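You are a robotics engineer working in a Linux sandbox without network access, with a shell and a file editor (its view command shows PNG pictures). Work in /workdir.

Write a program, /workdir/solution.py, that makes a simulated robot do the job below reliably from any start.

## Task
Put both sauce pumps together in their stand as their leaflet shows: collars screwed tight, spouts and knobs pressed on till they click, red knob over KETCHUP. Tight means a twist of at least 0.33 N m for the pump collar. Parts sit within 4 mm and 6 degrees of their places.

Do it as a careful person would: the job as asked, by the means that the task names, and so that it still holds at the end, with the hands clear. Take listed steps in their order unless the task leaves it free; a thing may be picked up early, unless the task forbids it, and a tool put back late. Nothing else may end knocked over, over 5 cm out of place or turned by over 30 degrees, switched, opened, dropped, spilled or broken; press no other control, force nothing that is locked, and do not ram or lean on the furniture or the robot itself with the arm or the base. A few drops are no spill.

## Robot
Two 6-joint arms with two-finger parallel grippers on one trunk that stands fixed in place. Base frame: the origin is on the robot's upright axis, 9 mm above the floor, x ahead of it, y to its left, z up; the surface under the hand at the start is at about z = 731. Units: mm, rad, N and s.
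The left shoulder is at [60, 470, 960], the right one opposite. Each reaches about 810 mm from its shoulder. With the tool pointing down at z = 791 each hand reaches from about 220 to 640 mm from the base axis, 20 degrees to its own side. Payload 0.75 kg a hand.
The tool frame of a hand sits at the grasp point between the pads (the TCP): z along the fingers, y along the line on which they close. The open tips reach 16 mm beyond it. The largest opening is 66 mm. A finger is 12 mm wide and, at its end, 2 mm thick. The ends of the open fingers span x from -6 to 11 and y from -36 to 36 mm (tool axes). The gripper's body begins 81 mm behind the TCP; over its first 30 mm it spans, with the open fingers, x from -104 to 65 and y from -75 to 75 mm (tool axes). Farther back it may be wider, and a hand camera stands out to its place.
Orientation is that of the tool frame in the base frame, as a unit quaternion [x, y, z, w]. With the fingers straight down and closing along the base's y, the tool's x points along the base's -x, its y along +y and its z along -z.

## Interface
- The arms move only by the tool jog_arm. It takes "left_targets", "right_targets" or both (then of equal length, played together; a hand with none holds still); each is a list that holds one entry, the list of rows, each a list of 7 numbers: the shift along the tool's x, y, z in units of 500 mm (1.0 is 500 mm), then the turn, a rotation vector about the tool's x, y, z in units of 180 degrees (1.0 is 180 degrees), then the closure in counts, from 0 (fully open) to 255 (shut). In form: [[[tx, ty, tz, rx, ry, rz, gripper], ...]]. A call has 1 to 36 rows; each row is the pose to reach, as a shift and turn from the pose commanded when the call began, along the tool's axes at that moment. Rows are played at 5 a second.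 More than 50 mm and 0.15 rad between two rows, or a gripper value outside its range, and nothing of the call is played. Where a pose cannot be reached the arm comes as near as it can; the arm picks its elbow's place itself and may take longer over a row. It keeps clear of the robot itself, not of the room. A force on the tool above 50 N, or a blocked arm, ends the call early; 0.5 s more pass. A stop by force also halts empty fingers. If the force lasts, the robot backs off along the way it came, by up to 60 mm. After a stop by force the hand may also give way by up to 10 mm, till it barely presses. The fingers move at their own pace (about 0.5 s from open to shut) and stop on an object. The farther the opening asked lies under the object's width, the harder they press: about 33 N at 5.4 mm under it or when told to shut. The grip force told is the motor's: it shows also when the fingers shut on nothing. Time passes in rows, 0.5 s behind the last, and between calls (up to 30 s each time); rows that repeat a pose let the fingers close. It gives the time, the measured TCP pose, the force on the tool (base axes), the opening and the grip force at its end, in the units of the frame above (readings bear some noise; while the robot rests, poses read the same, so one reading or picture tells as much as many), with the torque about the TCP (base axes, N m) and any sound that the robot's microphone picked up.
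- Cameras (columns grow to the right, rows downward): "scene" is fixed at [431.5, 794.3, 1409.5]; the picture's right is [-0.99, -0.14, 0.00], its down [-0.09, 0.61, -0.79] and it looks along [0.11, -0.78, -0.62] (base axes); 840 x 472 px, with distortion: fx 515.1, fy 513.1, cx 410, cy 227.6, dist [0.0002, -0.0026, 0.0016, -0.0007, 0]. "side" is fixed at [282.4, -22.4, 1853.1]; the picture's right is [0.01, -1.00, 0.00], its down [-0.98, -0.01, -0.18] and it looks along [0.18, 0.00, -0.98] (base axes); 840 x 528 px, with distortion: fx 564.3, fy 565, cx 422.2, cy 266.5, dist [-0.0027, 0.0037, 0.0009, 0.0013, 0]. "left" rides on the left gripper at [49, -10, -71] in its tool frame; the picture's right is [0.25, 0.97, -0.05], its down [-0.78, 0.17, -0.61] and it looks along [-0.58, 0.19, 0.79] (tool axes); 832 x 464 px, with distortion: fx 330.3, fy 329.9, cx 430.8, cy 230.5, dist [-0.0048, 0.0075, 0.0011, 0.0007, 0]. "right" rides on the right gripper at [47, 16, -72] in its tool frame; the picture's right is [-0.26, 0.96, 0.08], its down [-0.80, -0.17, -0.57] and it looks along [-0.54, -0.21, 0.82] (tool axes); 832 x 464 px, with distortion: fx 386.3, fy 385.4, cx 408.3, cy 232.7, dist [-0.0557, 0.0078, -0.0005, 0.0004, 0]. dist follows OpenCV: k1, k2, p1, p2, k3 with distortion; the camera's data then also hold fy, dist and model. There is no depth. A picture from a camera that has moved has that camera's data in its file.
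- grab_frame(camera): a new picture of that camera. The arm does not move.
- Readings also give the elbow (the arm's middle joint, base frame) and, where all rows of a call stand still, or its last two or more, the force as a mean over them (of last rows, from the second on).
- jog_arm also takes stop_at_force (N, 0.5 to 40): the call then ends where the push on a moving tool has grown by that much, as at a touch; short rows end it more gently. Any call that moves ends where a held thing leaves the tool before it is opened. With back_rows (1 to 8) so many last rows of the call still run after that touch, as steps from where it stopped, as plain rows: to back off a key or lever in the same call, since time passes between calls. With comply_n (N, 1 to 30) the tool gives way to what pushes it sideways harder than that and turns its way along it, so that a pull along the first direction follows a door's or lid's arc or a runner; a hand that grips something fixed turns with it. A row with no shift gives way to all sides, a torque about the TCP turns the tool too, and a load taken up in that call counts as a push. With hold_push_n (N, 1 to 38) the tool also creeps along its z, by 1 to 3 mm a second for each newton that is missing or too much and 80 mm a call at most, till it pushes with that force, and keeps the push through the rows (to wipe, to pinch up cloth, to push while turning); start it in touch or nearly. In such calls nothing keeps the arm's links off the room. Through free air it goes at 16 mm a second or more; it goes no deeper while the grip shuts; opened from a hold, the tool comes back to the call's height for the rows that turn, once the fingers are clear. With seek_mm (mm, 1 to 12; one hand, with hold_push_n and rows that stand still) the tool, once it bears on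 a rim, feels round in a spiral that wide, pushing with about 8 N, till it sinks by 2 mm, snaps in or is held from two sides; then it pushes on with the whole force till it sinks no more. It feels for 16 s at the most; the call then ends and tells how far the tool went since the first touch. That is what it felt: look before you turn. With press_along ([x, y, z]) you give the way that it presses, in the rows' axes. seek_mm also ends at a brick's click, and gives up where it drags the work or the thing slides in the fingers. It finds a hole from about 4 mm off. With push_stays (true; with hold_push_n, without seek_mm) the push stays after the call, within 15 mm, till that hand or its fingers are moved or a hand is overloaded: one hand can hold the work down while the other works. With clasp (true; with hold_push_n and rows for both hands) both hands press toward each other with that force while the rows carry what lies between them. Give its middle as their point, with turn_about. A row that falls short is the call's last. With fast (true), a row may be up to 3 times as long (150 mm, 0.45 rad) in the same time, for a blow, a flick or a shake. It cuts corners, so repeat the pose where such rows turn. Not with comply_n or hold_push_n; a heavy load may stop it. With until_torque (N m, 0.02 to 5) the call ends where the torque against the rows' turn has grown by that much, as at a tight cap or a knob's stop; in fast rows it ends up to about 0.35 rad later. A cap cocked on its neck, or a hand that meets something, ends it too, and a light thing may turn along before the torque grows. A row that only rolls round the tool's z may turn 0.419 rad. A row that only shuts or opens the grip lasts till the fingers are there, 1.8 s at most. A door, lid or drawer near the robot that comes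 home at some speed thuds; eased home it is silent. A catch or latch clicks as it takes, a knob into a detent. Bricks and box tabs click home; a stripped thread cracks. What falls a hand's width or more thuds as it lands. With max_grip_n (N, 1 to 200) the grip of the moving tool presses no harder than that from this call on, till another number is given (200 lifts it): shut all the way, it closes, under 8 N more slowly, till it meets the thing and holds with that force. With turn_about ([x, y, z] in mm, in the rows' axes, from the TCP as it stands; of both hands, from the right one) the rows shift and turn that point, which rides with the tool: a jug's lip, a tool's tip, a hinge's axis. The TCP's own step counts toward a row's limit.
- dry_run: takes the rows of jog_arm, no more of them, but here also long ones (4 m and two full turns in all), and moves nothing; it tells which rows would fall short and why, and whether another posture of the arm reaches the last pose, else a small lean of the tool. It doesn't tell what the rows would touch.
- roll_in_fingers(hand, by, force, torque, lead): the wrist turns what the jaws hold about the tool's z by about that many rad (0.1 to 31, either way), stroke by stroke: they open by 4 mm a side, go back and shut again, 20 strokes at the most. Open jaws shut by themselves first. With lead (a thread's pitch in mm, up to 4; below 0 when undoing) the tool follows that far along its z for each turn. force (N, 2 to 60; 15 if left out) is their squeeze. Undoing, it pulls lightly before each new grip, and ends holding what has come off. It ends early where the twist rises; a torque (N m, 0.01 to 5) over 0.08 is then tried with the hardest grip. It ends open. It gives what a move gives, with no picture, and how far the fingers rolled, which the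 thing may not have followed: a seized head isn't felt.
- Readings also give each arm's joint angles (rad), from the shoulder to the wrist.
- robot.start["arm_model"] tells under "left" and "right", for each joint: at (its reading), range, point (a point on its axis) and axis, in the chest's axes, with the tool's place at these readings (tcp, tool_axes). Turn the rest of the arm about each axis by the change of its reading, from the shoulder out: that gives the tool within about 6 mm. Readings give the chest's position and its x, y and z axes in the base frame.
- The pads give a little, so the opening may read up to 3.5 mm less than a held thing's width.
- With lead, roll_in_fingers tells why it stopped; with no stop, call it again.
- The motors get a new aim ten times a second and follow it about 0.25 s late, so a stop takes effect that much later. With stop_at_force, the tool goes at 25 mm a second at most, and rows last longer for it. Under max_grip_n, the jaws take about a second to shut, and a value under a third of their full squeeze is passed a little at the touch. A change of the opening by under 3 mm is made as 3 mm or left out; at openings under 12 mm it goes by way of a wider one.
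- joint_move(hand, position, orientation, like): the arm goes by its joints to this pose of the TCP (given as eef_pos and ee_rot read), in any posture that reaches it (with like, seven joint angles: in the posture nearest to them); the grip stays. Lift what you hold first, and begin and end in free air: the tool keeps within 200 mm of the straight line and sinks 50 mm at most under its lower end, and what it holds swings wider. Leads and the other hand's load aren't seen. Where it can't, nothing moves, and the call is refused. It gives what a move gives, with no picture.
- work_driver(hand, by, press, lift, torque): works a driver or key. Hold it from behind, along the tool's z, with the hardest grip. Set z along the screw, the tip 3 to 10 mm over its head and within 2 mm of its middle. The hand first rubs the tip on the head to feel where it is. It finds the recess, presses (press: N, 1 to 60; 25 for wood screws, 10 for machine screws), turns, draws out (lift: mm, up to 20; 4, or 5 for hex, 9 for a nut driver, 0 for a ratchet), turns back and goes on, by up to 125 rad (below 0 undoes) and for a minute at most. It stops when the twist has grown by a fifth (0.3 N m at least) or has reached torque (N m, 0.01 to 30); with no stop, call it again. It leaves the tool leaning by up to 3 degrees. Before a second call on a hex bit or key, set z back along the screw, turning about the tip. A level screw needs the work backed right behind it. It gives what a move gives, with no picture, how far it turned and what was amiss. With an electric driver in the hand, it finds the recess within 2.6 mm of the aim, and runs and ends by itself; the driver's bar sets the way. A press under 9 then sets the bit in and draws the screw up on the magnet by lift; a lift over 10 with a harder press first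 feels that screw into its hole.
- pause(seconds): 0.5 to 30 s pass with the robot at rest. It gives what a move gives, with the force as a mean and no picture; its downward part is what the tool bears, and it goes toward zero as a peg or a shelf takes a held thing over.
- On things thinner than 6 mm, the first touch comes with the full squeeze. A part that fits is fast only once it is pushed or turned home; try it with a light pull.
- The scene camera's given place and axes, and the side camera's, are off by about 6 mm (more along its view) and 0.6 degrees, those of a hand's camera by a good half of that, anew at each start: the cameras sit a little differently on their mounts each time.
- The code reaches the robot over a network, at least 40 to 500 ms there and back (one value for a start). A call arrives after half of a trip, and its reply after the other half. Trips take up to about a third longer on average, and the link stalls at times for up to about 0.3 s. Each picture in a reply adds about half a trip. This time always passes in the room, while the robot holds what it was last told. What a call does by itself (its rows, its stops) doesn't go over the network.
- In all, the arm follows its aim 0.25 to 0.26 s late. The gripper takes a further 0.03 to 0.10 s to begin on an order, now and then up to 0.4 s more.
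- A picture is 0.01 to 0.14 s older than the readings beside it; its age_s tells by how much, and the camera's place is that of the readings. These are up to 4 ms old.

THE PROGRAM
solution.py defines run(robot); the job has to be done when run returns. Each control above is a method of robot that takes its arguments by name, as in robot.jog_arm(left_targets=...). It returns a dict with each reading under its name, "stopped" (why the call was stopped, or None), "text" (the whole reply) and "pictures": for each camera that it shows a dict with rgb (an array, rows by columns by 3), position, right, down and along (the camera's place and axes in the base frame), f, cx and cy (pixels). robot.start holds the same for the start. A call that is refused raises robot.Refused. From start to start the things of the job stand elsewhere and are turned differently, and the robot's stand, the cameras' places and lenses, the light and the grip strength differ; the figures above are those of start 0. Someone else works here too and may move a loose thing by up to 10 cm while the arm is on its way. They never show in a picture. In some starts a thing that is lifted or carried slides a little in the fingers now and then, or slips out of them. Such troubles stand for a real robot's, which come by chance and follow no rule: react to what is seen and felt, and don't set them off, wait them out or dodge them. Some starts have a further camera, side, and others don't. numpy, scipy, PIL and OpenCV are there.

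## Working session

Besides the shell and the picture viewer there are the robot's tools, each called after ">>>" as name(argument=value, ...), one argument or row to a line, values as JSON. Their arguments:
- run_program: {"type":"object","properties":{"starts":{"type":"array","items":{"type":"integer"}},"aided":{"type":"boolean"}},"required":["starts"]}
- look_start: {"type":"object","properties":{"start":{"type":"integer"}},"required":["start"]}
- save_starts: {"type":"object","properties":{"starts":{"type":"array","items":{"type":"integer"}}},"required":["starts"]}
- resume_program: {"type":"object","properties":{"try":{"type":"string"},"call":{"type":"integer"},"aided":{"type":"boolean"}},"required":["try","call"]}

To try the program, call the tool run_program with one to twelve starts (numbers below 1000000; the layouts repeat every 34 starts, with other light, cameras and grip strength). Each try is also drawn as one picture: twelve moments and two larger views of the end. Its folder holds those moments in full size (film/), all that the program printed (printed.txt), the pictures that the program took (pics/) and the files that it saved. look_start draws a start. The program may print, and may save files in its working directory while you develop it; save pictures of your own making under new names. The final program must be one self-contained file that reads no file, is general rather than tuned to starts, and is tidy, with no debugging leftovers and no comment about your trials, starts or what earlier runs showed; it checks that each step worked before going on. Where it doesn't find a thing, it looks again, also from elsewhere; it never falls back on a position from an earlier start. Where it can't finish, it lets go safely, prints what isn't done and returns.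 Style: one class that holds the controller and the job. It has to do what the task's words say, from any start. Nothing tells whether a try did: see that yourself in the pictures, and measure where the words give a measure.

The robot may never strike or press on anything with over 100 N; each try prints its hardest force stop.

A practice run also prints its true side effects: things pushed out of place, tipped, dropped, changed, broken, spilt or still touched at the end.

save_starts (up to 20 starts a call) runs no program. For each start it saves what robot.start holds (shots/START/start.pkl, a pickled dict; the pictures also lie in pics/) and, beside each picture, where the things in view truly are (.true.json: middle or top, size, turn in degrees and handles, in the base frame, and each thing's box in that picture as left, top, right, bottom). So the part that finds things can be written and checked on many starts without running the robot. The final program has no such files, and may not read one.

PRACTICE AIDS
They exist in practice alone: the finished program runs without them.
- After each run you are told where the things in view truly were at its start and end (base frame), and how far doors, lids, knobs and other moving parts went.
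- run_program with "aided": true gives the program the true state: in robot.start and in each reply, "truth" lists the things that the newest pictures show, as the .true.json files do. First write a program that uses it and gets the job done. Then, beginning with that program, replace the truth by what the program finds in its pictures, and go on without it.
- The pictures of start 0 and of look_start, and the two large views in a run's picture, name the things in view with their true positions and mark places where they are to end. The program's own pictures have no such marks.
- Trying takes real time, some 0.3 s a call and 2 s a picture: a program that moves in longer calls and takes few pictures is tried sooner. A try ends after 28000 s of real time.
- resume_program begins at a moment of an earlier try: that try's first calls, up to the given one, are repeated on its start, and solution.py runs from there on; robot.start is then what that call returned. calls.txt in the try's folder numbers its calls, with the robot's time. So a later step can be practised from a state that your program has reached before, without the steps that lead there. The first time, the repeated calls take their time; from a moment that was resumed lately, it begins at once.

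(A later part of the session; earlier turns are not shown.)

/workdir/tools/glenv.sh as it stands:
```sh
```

```bash
cd /workdir && . tools/env.sh; wc -l code/*.py; cat dev.json; ls runs 2>/dev/null | tail; ls
```

```text
   318 code/a_geom.py
   107 code/b_sight.py
   108 code/c_arms.py
   215 code/d_parts.py
   389 code/e_know.py
   248 code/f_move.py
   103 code/g_plan.py
   712 code/h_job.py
     5 code/z_end.py
  2205 total
{"minutes": 110, "patience": 220, "per": {"176": {"drops": ["barrel","collar"]}, "178": {"drops": ["spring","knob"]}, "180": {"drops": ["plunger","spout"]}, "184": {"drops": ["ball","knob"]}}}
028_start193
028_start202
029_start176
029_start177
029_start178
029_start180
029_start184
029_start187
029_start191
029_start200
bak
boot
build
code
code_bak1
data
dev.json
pics
runs
shots
solution.py
src
start0
tools
v
```

```bash
cd /workdir && cat code/g_plan.py
```

```text
    # --------------------------------------------------------------------------------------------- planning

    def grips_of(self, holds):
        return stretched(holds.tips, self.scale) @ pose(at=-TIPS)

    def crowding(self, tools, jaws, obstacles, lenient=False, shutting=True):
        """The cost of being near to things, at tool poses, on the way there and when the jaws shut."""
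        cost = np.zeros(len(tools))
        for back, shut in [(0, 0), (14, 0), (34, 0)] + [(0, 1)] * shutting:
            for opening in np.unique(jaws[:, shut]):
                i = np.flatnonzero((jaws[:, shut] == opening) & np.isfinite(cost))
                room = self.room(backed(tools[i], back), hand_balls(opening * self.scale), obstacles, 12)
                nearness = 8 * np.exp(-(room + 2 * shut).clip(-2, 12) / 2.5) - .06
                cost[i] = np.maximum(cost[i], np.where(room < .5 - 2 * lenient, np.inf, nearness).sum(0))
        return cost

    def strain(self, arm, tools, lift, lenient=False):
        """The cost of tool poses to an arm that must also lift them and draw them back."""
        cost, i = np.full(len(tools), np.inf), np.flatnonzero(tools[:, 2, 2] < .1)
        i = i[norm(tools[i, :3, 3] - HAND * tools[i, :3, 2] - arm.shoulder) < norm(UPPER_ARM) + FOREARM]
        q, margin = joints(arm.shoulder, tools[i])
        moved, margins = joints(arm.shoulder, np.array([shifted(tools[i], lift * Z), backed(tools[i], 45)]), q)
        margin, bend = np.minimum(margin, margins.min(0)), (np.r_[q[None], moved][..., 4] * np.sign(q[:, 4])).min(0)
        cost[i] = np.where(margin < -.03 * lenient, np.inf, 1.5 * np.exp(-margin.clip(-1) / .06) + 6 * np.exp(-bend.clip(0) / .14)
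                           + .15 * (q[:, 3] ** 2 + q[:, 5] ** 2) + 2 * (1 + tools[i, 2, 2]) ** 2)
        return cost

    def holds(self, arm, part, places, grips, jaws, lift, lenient=False):
        """For each place of a part and each grip, the least cost of holding it so, and the tool's pose.

        It costs more to come as the hand did when it missed the part.
        """
        tools = places[:, None, None] @ stretched(part.kind.likes, self.scale) @ grips[:, None]
        shape, tools = tools.shape[:3], tools.reshape(-1, 4, 4)
        cost = self.strain(arm, tools, lift, lenient)
        i = np.flatnonzero(np.isfinite(cost))
        cost[i] += self.crowding(tools[i], jaws[np.unravel_index(i, shape)[1]], self.obstacles(part), lenient)
        for missed in part.missed:
            cost[i] += 4 * np.exp(-(((tools[i] - missed) * [1, 1, 1, .03]) ** 2).sum((1, 2)))
        best = cost.reshape(shape).argmin(2) + np.arange(0, len(cost), shape[2]).reshape(shape[:2])
        return cost[best], tools[best]

    def spots(self, part, tipped=False):
        """Poses in which a part can be laid down: in the open, a spout also in a holder, at a pinch just as it is held.

        A tipped part is stood on its edge so that it settles right side up.
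        """
        kind, mat, obstacles, arm = part.kind, self.pose_of(self.mat), self.obstacles(part), part.parent.arm
        rests = kind.rests[:2 if kind.turns == ROUND or kind.name == "spout" else 1]
        if tipped:
            rests = resting(kind.shape, TIPPED)
        if arm and arm.tries > 3:
            R, balls = (inverse(mat) @ self.pose_of(part))[:3, :3], self.load(arm)
            lowest = (apply(pose(R) @ inverse(part.T), balls[:, :3])[:, 2] - balls[:, 3]).min()
            rests = [pose(R, -(R @ kind.shape.middle) * [1, 1, 0] - lowest / self.scale * Z)]

        def room(poses, balls, *ignored):
            things = [thing for thing in obstacles if thing[0] not in ("ground", *ignored)]
            return self.room(mat @ stretched(poses, self.scale), np.insert(balls, 3, 0, axis=1), things, rim + 70).min(0)

        points = np.array(list(itertools.product(range(-290, 100, 15), range(-400, 401, 20), [0.])))
        points[:, 2], rim = self.ground(points), min(kind.shape.radius, 65) + 12
        points = points[np.ptp(self.ground(points[:, None] + rim * np.array([X, Y, -X, -Y, 0 * Z])), axis=1) == 0]
        openness = room(pose(at=points), np.outer([10, 60], Z))
        points = points[np.unique([(norm(apply(mat, points)[:, :2] - wish) - 5 * openness).argmin()
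                                   for wish in ((340, 0), (380, 260), (380, -260))])]
        poses = (pose(at=points)[:, None] @ turned_round(kind, rests)).reshape(-1, 4, 4)
        poses = poses[(np.ptp(self.ground(apply(poses, kind.cloud)), axis=1) == 0) & (room(poses, kind.cloud) > 15)]
        if kind.name == "spout":
            upright = np.array([pose(about(Z, azimuth * DEG), (x, y, 0)) for x, y, *_ in HOLDERS[3::5]
                                for azimuth in range(0, 360, 30)])
            poses = np.r_[poses, upright[room(upright, kind.cloud, "mat") > (10 if part is self.wanted else 70)]]
        return mat @ stretched(poses, self.scale)

    def plan(self, part, goals, patience):
        """The cost, arm and grip for taking a part to one of some poses, and the spot where it is laid down first, if any."""
        kind, grips, jaws = part.kind, self.grips_of(part.kind.holds), part.kind.holds.jaws
        own = kind.holds.costs + part.shunned + self.crowding(grips, jaws, [(kind.name, np.eye(4), self.scale)], shutting=False) / 2

        def costs(places, lift, wanted):
            found = np.full((len(places), 2, len(grips)), np.inf)
            for number, arm in enumerate(self.arms):
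                i = np.flatnonzero(np.isfinite(np.broadcast_to(wanted, (2, len(grips)))[number]))
                if len(i) and len(places):
                    found[:, number, i] = self.holds(arm, part, places, grips[i], jaws[i], lift)[0]
            return found

        start = costs(self.pose_of(part)[None], 35, own)[0] + own
        end = costs(goals, kind.mouth - kind.drop + 14, own).min(0, initial=np.inf)
        totals, spots = (start + end)[None], []
        if not totals.min() < start.min() + (end + own).min() + patience and np.isfinite(start.min() + end.min()):
            spots = self.spots(part)
            for wanted in (np.minimum(start, end), own):
                between, onward = costs(spots, 30, wanted), end
                for _ in range(3):
                    via = between + (between + own + onward).min((1, 2), keepdims=True) + patience
                    onward = np.minimum(end, via.min(0, initial=np.inf))
                totals = start + np.r_[end[None], via]
                if totals.min() < 30 + patience:
                    break
        spot, number, grip = np.unravel_index(totals.argmin(), totals.shape)
        return Record(cost=totals.min(), arm=self.arms[number], grip=grip, spot=spots[spot - 1] if spot else None)
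```

```bash
cd /workdir && sed -n 1,360p code/h_job.py
```

```text
    # ---------------------------------------------------------------------------------------------- finding

    def find_stand(self, pictures):
        """Places the stand by the pictures, then each camera by the stand."""
        tops = []
        for picture in pictures.values():
            view, C = develop(self.net, picture), camera_pose(picture)
            rays = rays_through(view, *np.nonzero((view.labels == L.rim) | (view.labels == L.well))) @ C[:3, :3].T
            points = C[:3, 3] + rays * (830 - C[2, 3]) / rays[:, 2:]
            tops.append(points[self.random.random(len(rays)) < (norm(points - C[:3, 3]) / view.focal / 2) ** 2])
        tops = np.concatenate(tops)
        tops = tops[norm(tops[:, :2]) < 900]
        if len(tops) < 50:
            return False
        self.mat.T = pose(at=np.median(tops, 0) - 80 * Z)
        self.loosen(self.mat, (.03, .03, 5, 20, 20, 10))
        return any([self.take_in({name: pictures[name]}) for name in sorted(pictures, reverse=True)])

    def look_from(self, arms, point, rise, nearest):
        """Takes a view of a point with the first of some hands that can get one."""
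        for arm in arms:
            if self.watch(arm, point, rise=rise, nearest=nearest):
                return self.look(arm.hand)

    def look_round(self, arm):
        """Takes views of a hand's side of the table, and behind the stand once it is known what stands in the way."""
        for x, y, z in ((-170, 70, 30), (10, 190, 30), (-160, 300, 30), (-20, 380, 30), (85, 50, 8))[:4 + self.surveyed]:
            self.look_from([arm], apply(self.mat.T, (x, y * SIDE[arm.hand], z)), 35 + z, 160 + 4 * z)

    def survey(self):
        """Finds the stand and all the parts."""
        if not self.find_stand(self.pictures(*self.cameras)):
            for arm in self.arms:
                self.drive(arm, joint_line([self.angles(arm), self.angles(arm) - [0, .1, 0, 0, .1, 0]]))
            raise RuntimeError("the stand is not to be seen")
        for arm in self.arms:
            self.look_round(arm)
        for kind in sorted(KINDS.values(), key=lambda kind: -kind.shape.radius):
            for _ in kind.bays:
                self.find(self.add_part(kind, np.zeros(6)), self.views)
        self.ketchup = max((1, -1), key=lambda side: self.redness(self.stand, L.ketchup, side))
        self.surveyed = True
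        return True

    def seek(self, part):
        """Looks for a part round its last place, all over the table and closely at each hint; tells whether it plainly shows."""
        def by_distance(T):
            return sorted(self.arms, key=lambda arm: norm(self.in_world(self.mat, T)[:3, 3] - arm.shoulder))

        def fit_near(T, distance):
            (near, far), point = by_distance(T), apply(self.in_world(self.mat, T), part.kind.shape.middle)
            self.look_from([near, far], point, 65, distance)
            if self.find(part, self.views[-1:]):
                point = apply(self.pose_of(part), part.kind.shape.middle)
                self.look_from([far, near], point, 40, 160 + part.kind.shape.radius)
                self.find(part, self.views[-2:])
            return part.fit

        was, part.known, part.doubted, self.views = part.T, False, False, []
        self.look(*(name for name in self.cameras if name not in HANDS))
        if fit_near(was, 300) > PLAIN:
            return True
        for arm in [None] + by_distance(was):
            if arm:
                self.look_round(arm)
            if self.find(part, self.views) > PLAIN:
                return True
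            part.known = False
            hints = [poses[0] for poses in self.guesses(part.kind, self.views) if len(poses)]
            if any(fit_near(T, 160 + 1.3 * part.kind.shape.radius) for T in hints[:2]):
                return part.fit > PLAIN
        return self.find(part, self.views) > PLAIN

    # --------------------------------------------------------------------------------------------- handling

    def surround(self, arm, part, holds, number):
        """Brings the fingers round a part for one of its grips; gives the tool's pose."""
        jaws = holds.jaws[[number]]
        planned = self.holds(arm, part, self.pose_of(part)[None], self.grips_of(holds)[[number]], jaws, 35)[1][0, 0]
        part.missed += [planned] * (part.bay is None)
        return self.approach(arm, part, planned, jaws)

    def approach(self, arm, part, planned, jaws):
        """Takes the tool to a planned pose at a part, as corrected by what the hand's camera sees; gives that pose."""
        kind, grip = part.kind, inverse(self.pose_of(part)) @ planned
        (arm.opening, arm.grasp), arm.jaws = jaws[0] * self.scale, jaws
        self.make_room(arm, self.reach(arm, planned[None], np.zeros(6))[0])
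        self.travel(arm, self.reach(arm, backed(planned, 45), np.zeros(6))[0])
        for back in (16, 0):
            if part.bay is None:
                self.lay(part, 1 + back / 8)
            else:
                self.stir(part)
            part.known = self.inspect(part, arm.hand) or part.bay is not None
            tool = nearest_like(kind, self.pose_of(part), planned @ inverse(grip), self.scale) @ grip
            if not part.known or span(tool, planned, 50) > 9:
                raise RuntimeError(f"the {kind.name} has moved")
            free = np.isfinite(self.crowding(tool[None], jaws, self.obstacles(part), lenient=True)[0])
            if not (free and self.close_in(arm, backed(tool, back), 1.3 + back / 12)):
                raise RuntimeError(f"the way to the {kind.name} is blocked")
        return tool

    def pick(self, arm, part, number):
        """Takes a part with one of its grips and lifts it."""
        tool = self.surround(arm, part, part.kind.holds, number)
        slip = gap(np.eye(4), inverse(self.pose_of(arm.tool)) @ tool) * [0, 1, 0, 1, 0, 1]
        self.open_to(arm, 0)
        arm.held, arm.tries, part.parent = part, 0, arm.tool
        part.T = nudged(np.eye(4), slip) @ inverse(self.grips_of(part.kind.holds)[number])
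        self.loosen(part, (1.3, 4, 1.3, 1.3, .6, 1.3))
        self.check_grip(arm)
        self.glide(arm, shifted(tool, 35 * Z))
        self.get_clear(arm, -3)
        self.check_held(arm, arm.hand)

    def grips_well(self, arm):
        return max(arm.grasp - 5, .6) < arm.width < arm.grasp + 3

    def check_grip(self, arm):
        if not self.grips_well(arm):
            raise RuntimeError(f"the {arm.held.kind.name} is not in the grip")

    def check_held(self, arm, *cameras):
        self.check_grip(arm)
        was = inverse(arm.held.T)
        if not self.inspect(arm.held, *cameras) or norm((inverse(arm.held.T) - was)[:3, 3]) > 15:
            raise RuntimeError(f"the {arm.held.kind.name} has slid in the grip")

    def withdraw(self, arm):
        """Opens the hand and draws it back."""
        arm.held, arm.squeeze = None, FULL_SQUEEZE
        self.open_to(arm, max(arm.jaws[0, 0] * self.scale, arm.width + 4))
        self.glide(arm, backed(self.pose_of(arm.tool), 42))

    def get_clear(self, arm, wanted):
        """Draws a hand back, or straight up if it holds a part, until it has the room that is wanted."""
        here = self.pose_of(arm.tool)
        ways = np.array([shifted(here, by * Z) if arm.held else backed(here, by / 2) for by in range(0, 101, 20)])
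        room = self.room(ways, self.load(arm), self.obstacles(), 40).min(0).clip(None, wanted)
        best = (room - 99 * (self.reach(arm, ways)[1] < -.05)).argmax()
        if best:
            self.glide(arm, ways[best])

    def carry(self, arm, places, height):
        """Takes the held part to so many mm over the best of some places; gives its pose there and the arm's postures."""
        part = arm.held
        costs, tools = self.holds(arm, part, places, inverse(part.T)[None], arm.jaws, height, lenient=True)
        if not np.isfinite(costs.min()):
            raise RuntimeError(f"the {part.kind.name} sits badly in the hand")
        may_roll = (places[:, 2, 2] < .9) & (part.kind.turns == ROUND)
        tool = tools[(costs[:, 0] + 10 * may_roll).argmin(), 0]
        postures = self.reach(arm, shifted(tool, np.outer([height, height / 2, 0], Z)), np.zeros(6))[0]
        self.make_room(arm, postures)
        self.travel(arm, postures[0])
        self.blur(part, SLIDING)
        self.check_grip(arm)
        return tool @ part.T, postures

    def set_down(self, arm, spots):
        """Lays the held part down on the best of some spots; the hand rises out of the way of a part that is to topple."""
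        part, kind = arm.held, arm.held.kind
        spot = self.carry(arm, spots, 26)[0]
        if kind.name == "spout" and spot[2, 2] > .9:
            holder = self.landmarks[4 if self.in_frame(self.mat, spot)[1, 3] > 0 else 9]
            self.lower_in(arm, Record(kind=kind, bay=0, host=holder, T=self.in_frame(self.mat, spot)))
        else:
            self.inspect(part, arm.hand)
            self.close_in(arm, nearest_like(kind, spot, self.pose_of(part), self.scale) @ inverse(part.T), 2, 6)
        self.hang(part, self.mat, (3, 3, 3, 2, 2, 2))
        self.withdraw(arm)
        if (kind.rests[:, 2, :3] @ spot[2, :3]).max() < .95:
            part.known = False
            return self.glide(arm, shifted(self.pose_of(arm.tool), 1.2 * kind.shape.radius * Z), 7)
        part.known = self.inspect(part, arm.hand) and arm.tries < 3
        self.lay(part, 1)

    def recover(self):
        """After trouble, lets go of what the hands do not hold well and draws them out of tight places."""
        self.troubled = True
        for arm in self.arms:
            part, here = arm.held, self.pose_of(arm.tool)
            if part and not self.grips_well(arm):
                if arm.width > 1.2 and here[2, 3] > self.mat.T[2, 3] + 25 and self.inspect(part, arm.hand):
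                    arm.grasp = arm.width
                else:
                    self.hang(part, self.mat, np.zeros(6))
                    part.T, part.known, arm.held = shifted(part.T, -part.T[2, 3] * Z), False, None
            if arm.opening == 0 and not arm.held:
                self.withdraw(arm)
            else:
                self.get_clear(arm, 8)

    # ------------------------------------------------------------------------------------------- assembling

    def berth(self, kind, bay):
        """Where a kind of part belongs in a bay: the part that takes it, and its pose there."""
        return Record(kind=kind, bay=bay, host=self.seated.get((kind.host, bay), self.stand), T=pose(at=kind.seat * [1, bay, 1]))

    def over(self, berth, height=0):
        """The pose of a part on its way in, so many mm over its berth.

        High up, a collar goes by the top of the plunger. The grate leans, to leave room for a finger at the stand's wall.
        """
        kind, aside = berth.kind, np.zeros(3)
        T = self.in_world(berth.host, shifted(berth.T, kind.mouth * Z))
        T = pose(aligning(T[:3, 2], self.mat.T[:3, 2]) @ T[:3, :3], T[:3, 3])
        if kind.name == "collar":
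            top = self.in_world(self.seated["plunger", berth.bay], pose(at=73 * Z))
            aside = (inverse(T) @ top)[:3, 3] * [1, 1, 0] * np.interp(height, [24, 34], [0, 1])
        T = T @ pose(at=aside + (height - kind.mouth) * self.scale * Z)
        return T @ swung(np.eye(4), about(Y, -20 * DEG), -21.5 * self.scale * X) if kind.name == "grate" else T

    def stir(self, frame):
        """Allows for the play of a seated part and of those that it sits in."""
        while frame is not self.mat:
            rocking = .1 * (frame.parent is not self.mat)
            self.blur(frame, (rocking, rocking, .5, .5, .5, rocking))
            frame = frame.parent

    def onlookers(self, arm, point, postures, rise=30):
        """The cameras for an arm's work at a point: its own, and the other hand's if that can be brought to bear."""
        watched = norm(point - arm.other.shoulder) < 900 and self.watch(arm.other, point, postures, rise)
        return [arm.hand, arm.other.hand] if watched else [arm.hand]

    def lower_in(self, arm, berth):
        """Lines the held part up over a berth and lowers it in, a push fit only into the mouth; gives the cameras used.

        A single camera judges distance poorly, so further attempts then aim nearer to it and farther from it.
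        """
        part, kind, tight = arm.held, berth.kind, berth.bay and berth.kind.force

        def goal(height):
            return nearest_like(kind, shifted(self.over(berth, height), aside), planned @ part.T, self.scale)

        def tool_at(height):
            return goal(height) @ inverse(part.T)

        def miss(height):
            return gap(self.pose_of(part), goal(height))[3:]

        def has_entered(height):
            self.blur(part, SLIDING)
            self.check_held(arm, *cameras)
            return apply(self.pose_of(part) - goal(height), kind.shape.V[kind.shape.V[:, 2] < 2])[:, 2].max() < 3.3

        def coax(height):
            self.wiggle(arm, shifted(self.pose_of(arm.tool), miss(height).clip(-5, 5)))
            if tight and miss(height)[2] < -1.5:
                self.press(arm, shifted(self.pose_of(arm.tool), miss(height)), kind.force)

        def enter(mouth, attempt):
            sight = unit((self.pose_of(part) - self.pose_of(self.cameras[arm.hand]))[:3, 3] * [1, 1, 0])
            aside[:] = sight * (0, -4, 4)[attempt] * (len(cameras) == 1)
            for _ in range(3):
                self.close_in(arm, tool_at(mouth + 4), 1)
                held_up = miss(mouth + 4)[2] < -8
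                self.check_held(arm, *cameras)
                if held_up and miss(mouth + 4)[2] < -8:
                    raise RuntimeError(f"something lies in the way of the {kind.name}")
                if norm(miss(mouth + 4)[:2]) < 1.2:
                    break
            height = max(mouth - 7, kind.drop)
            self.glide(arm, tool_at(height), 3)
            if miss(height)[2] > -3.5 and (kind.name == "ball" or mouth < 11 and attempt or has_entered(height)):
                return True
            coax(height)
            return has_entered(height)

        def sink(height):
            for wiggles in range(3):
                if wiggles:
                    self.wiggle(arm, tool_at(height + max(-miss(height)[2] - 5, 0)))
                if self.close_in(arm, tool_at(height), 2, 7):
                    break
            if norm(miss(height)[:2]) > 5:
                raise RuntimeError(f"the {kind.name} is pushed aside")

        place, postures = self.carry(arm, self.over(berth, kind.drop)[None], kind.mouth - kind.drop + 14)
        planned, aside = place @ inverse(part.T), np.zeros(3)
        cameras = self.onlookers(arm, self.over(berth, kind.mouth)[:3, 3], postures, 30 if berth.bay else 55)
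        self.stir(berth.host)
        self.check_held(arm, *cameras)
        for mouth in (kind.mouth - 23, 22.3) if kind.name == "collar" else (kind.mouth,):
            if not any(enter(mouth, attempt) for attempt in range(3)):
                raise RuntimeError(f"the {kind.name} does not go in")
        if not tight:
            for height in [mouth - 20] * (mouth - kind.drop > 40) + [kind.drop]:
                sink(height)
        return cameras

    def insert(self, arm, berth):
        """Puts the held part in; a push fit is pressed at least hard enough to stay."""
        part, kind = arm.held, berth.kind
        part.clicks = self.clicks
        cameras = self.lower_in(arm, berth)
        way, arm.held = gap(self.pose_of(part), self.over(berth, kind.drop))[3:], None
        self.seat(part, berth, self.in_frame(berth.host, self.pose_of(part)))
        self.loosen(part, (1.5, 1.5, 2, 1, 1, 3))
        tool = self.point_ahead(arm, part, cameras)
        part.T = shifted(berth.T, kind.drop * Z * (kind.proud > 3))
        self.loosen(part, (2, 2, 3, 1, 1, 3))
        if kind.force:
            self.press(arm, shifted(tool, way), kind.force)
        self.set_upright(arm, part, cameras)
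        self.withdraw(arm)
        self.blur(part, (0, 0, 0, 0, 0, 4 * (kind.name == "plunger")))
        self.check_seat(part, *cameras)

    def point_ahead(self, arm, part, cameras):
        """Turns a spout that the hand holds in its socket to the front; gives the tool's pose that also sets it upright."""
        tool = self.pose_of(arm.tool)
        for _ in range(3 * (part.kind.name == "spout")):
            self.blur(part, (1.5, 1.5, 4, .3, .3, .5))
            self.inspect(part, *cameras)
            W = self.pose_of(part)
            off = np.mean([heading(self.in_frame(frame, W)) for frame in (part.parent, self.stand)])
            righting = about(Z, -off) @ aligning(W[:3, 2], self.pose_of(part.parent)[:3, 2])
            tool = swung(self.pose_of(arm.tool), righting, apply(W, 7 * Z))
            self.robot.say("point_ahead", round(off / DEG, 1), gap(np.eye(4), part.T)[:2] / DEG, part.fit)
            if abs(off) < 1.5 * DEG:
                break
            self.glide(arm, tool, 2)
            part.T = pose(at=part.T[:3, 3])
        return tool

    def set_upright(self, arm, part, cameras):
        """Draws the rod of a plunger over the middle of its barrel, while a push keeps the barrel from tipping."""
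        tool, aside = self.pose_of(arm.tool), np.zeros(3)
        for _ in range(4 * (part.kind.name == "plunger")):
            self.stir(part.parent)
            self.blur(part, (2, 2, 0, .3, .3, .5))
            self.inspect(part, *cameras)
            lean = (self.pose_of(part) - self.mat.T)[:3, 2]
            self.robot.say("set_upright", lean / DEG, part.fit)
            if norm(lean) < 2 * DEG:
                break
            aside = np.clip(aside - 52 * lean, -8, 8)
            for force in (14, 0):
                self.glide(arm, shifted(tool, aside), 2, -force * Z)

    def seat(self, part, berth, T):
        part.T, part.parent, part.bay, part.known = T, berth.host, berth.bay, True
        self.seated[berth.kind.name, berth.bay] = part

    def pose_in(self, berth, part):
        """The pose of a part in the host of a berth, if it lies there; else None."""
        kind = berth.kind
        T, level = nearest_like(kind, self.in_frame(berth.host, self.pose_of(part)), berth.T), pose(at=min(kind.mouth, 2 * kind.shape.middle[2]) * Z * (not kind.pushes))
        miss = gap(berth.T @ level, T @ level)
        self.robot.say("pose_in", kind.name, miss / ([DEG] * 3 + [1] * 3), part.fit)
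        straight = norm(miss[:2]) < (16 if kind.proud > 3 else 4) * DEG and abs(miss[2]) < (20 if kind.proud > 3 else 6) * DEG
        return T if straight and norm(miss[3:5]) < (3.4 if kind.name == "pan" else 4.5) and -6 < miss[5] < kind.proud else None

    def check_seat(self, part, *cameras):
        """Makes sure that a part lies in its berth; what is hidden in the barrel must not show anywhere near."""
        kind, berth = part.kind, self.berth(part.kind, part.bay)
        self.stir(berth.host)
        shows = self.inspect(part, *cameras)
        if kind.name in HIDDEN:
            astray = (self.find(part, self.views[-len(cameras):]) > PLAIN
```

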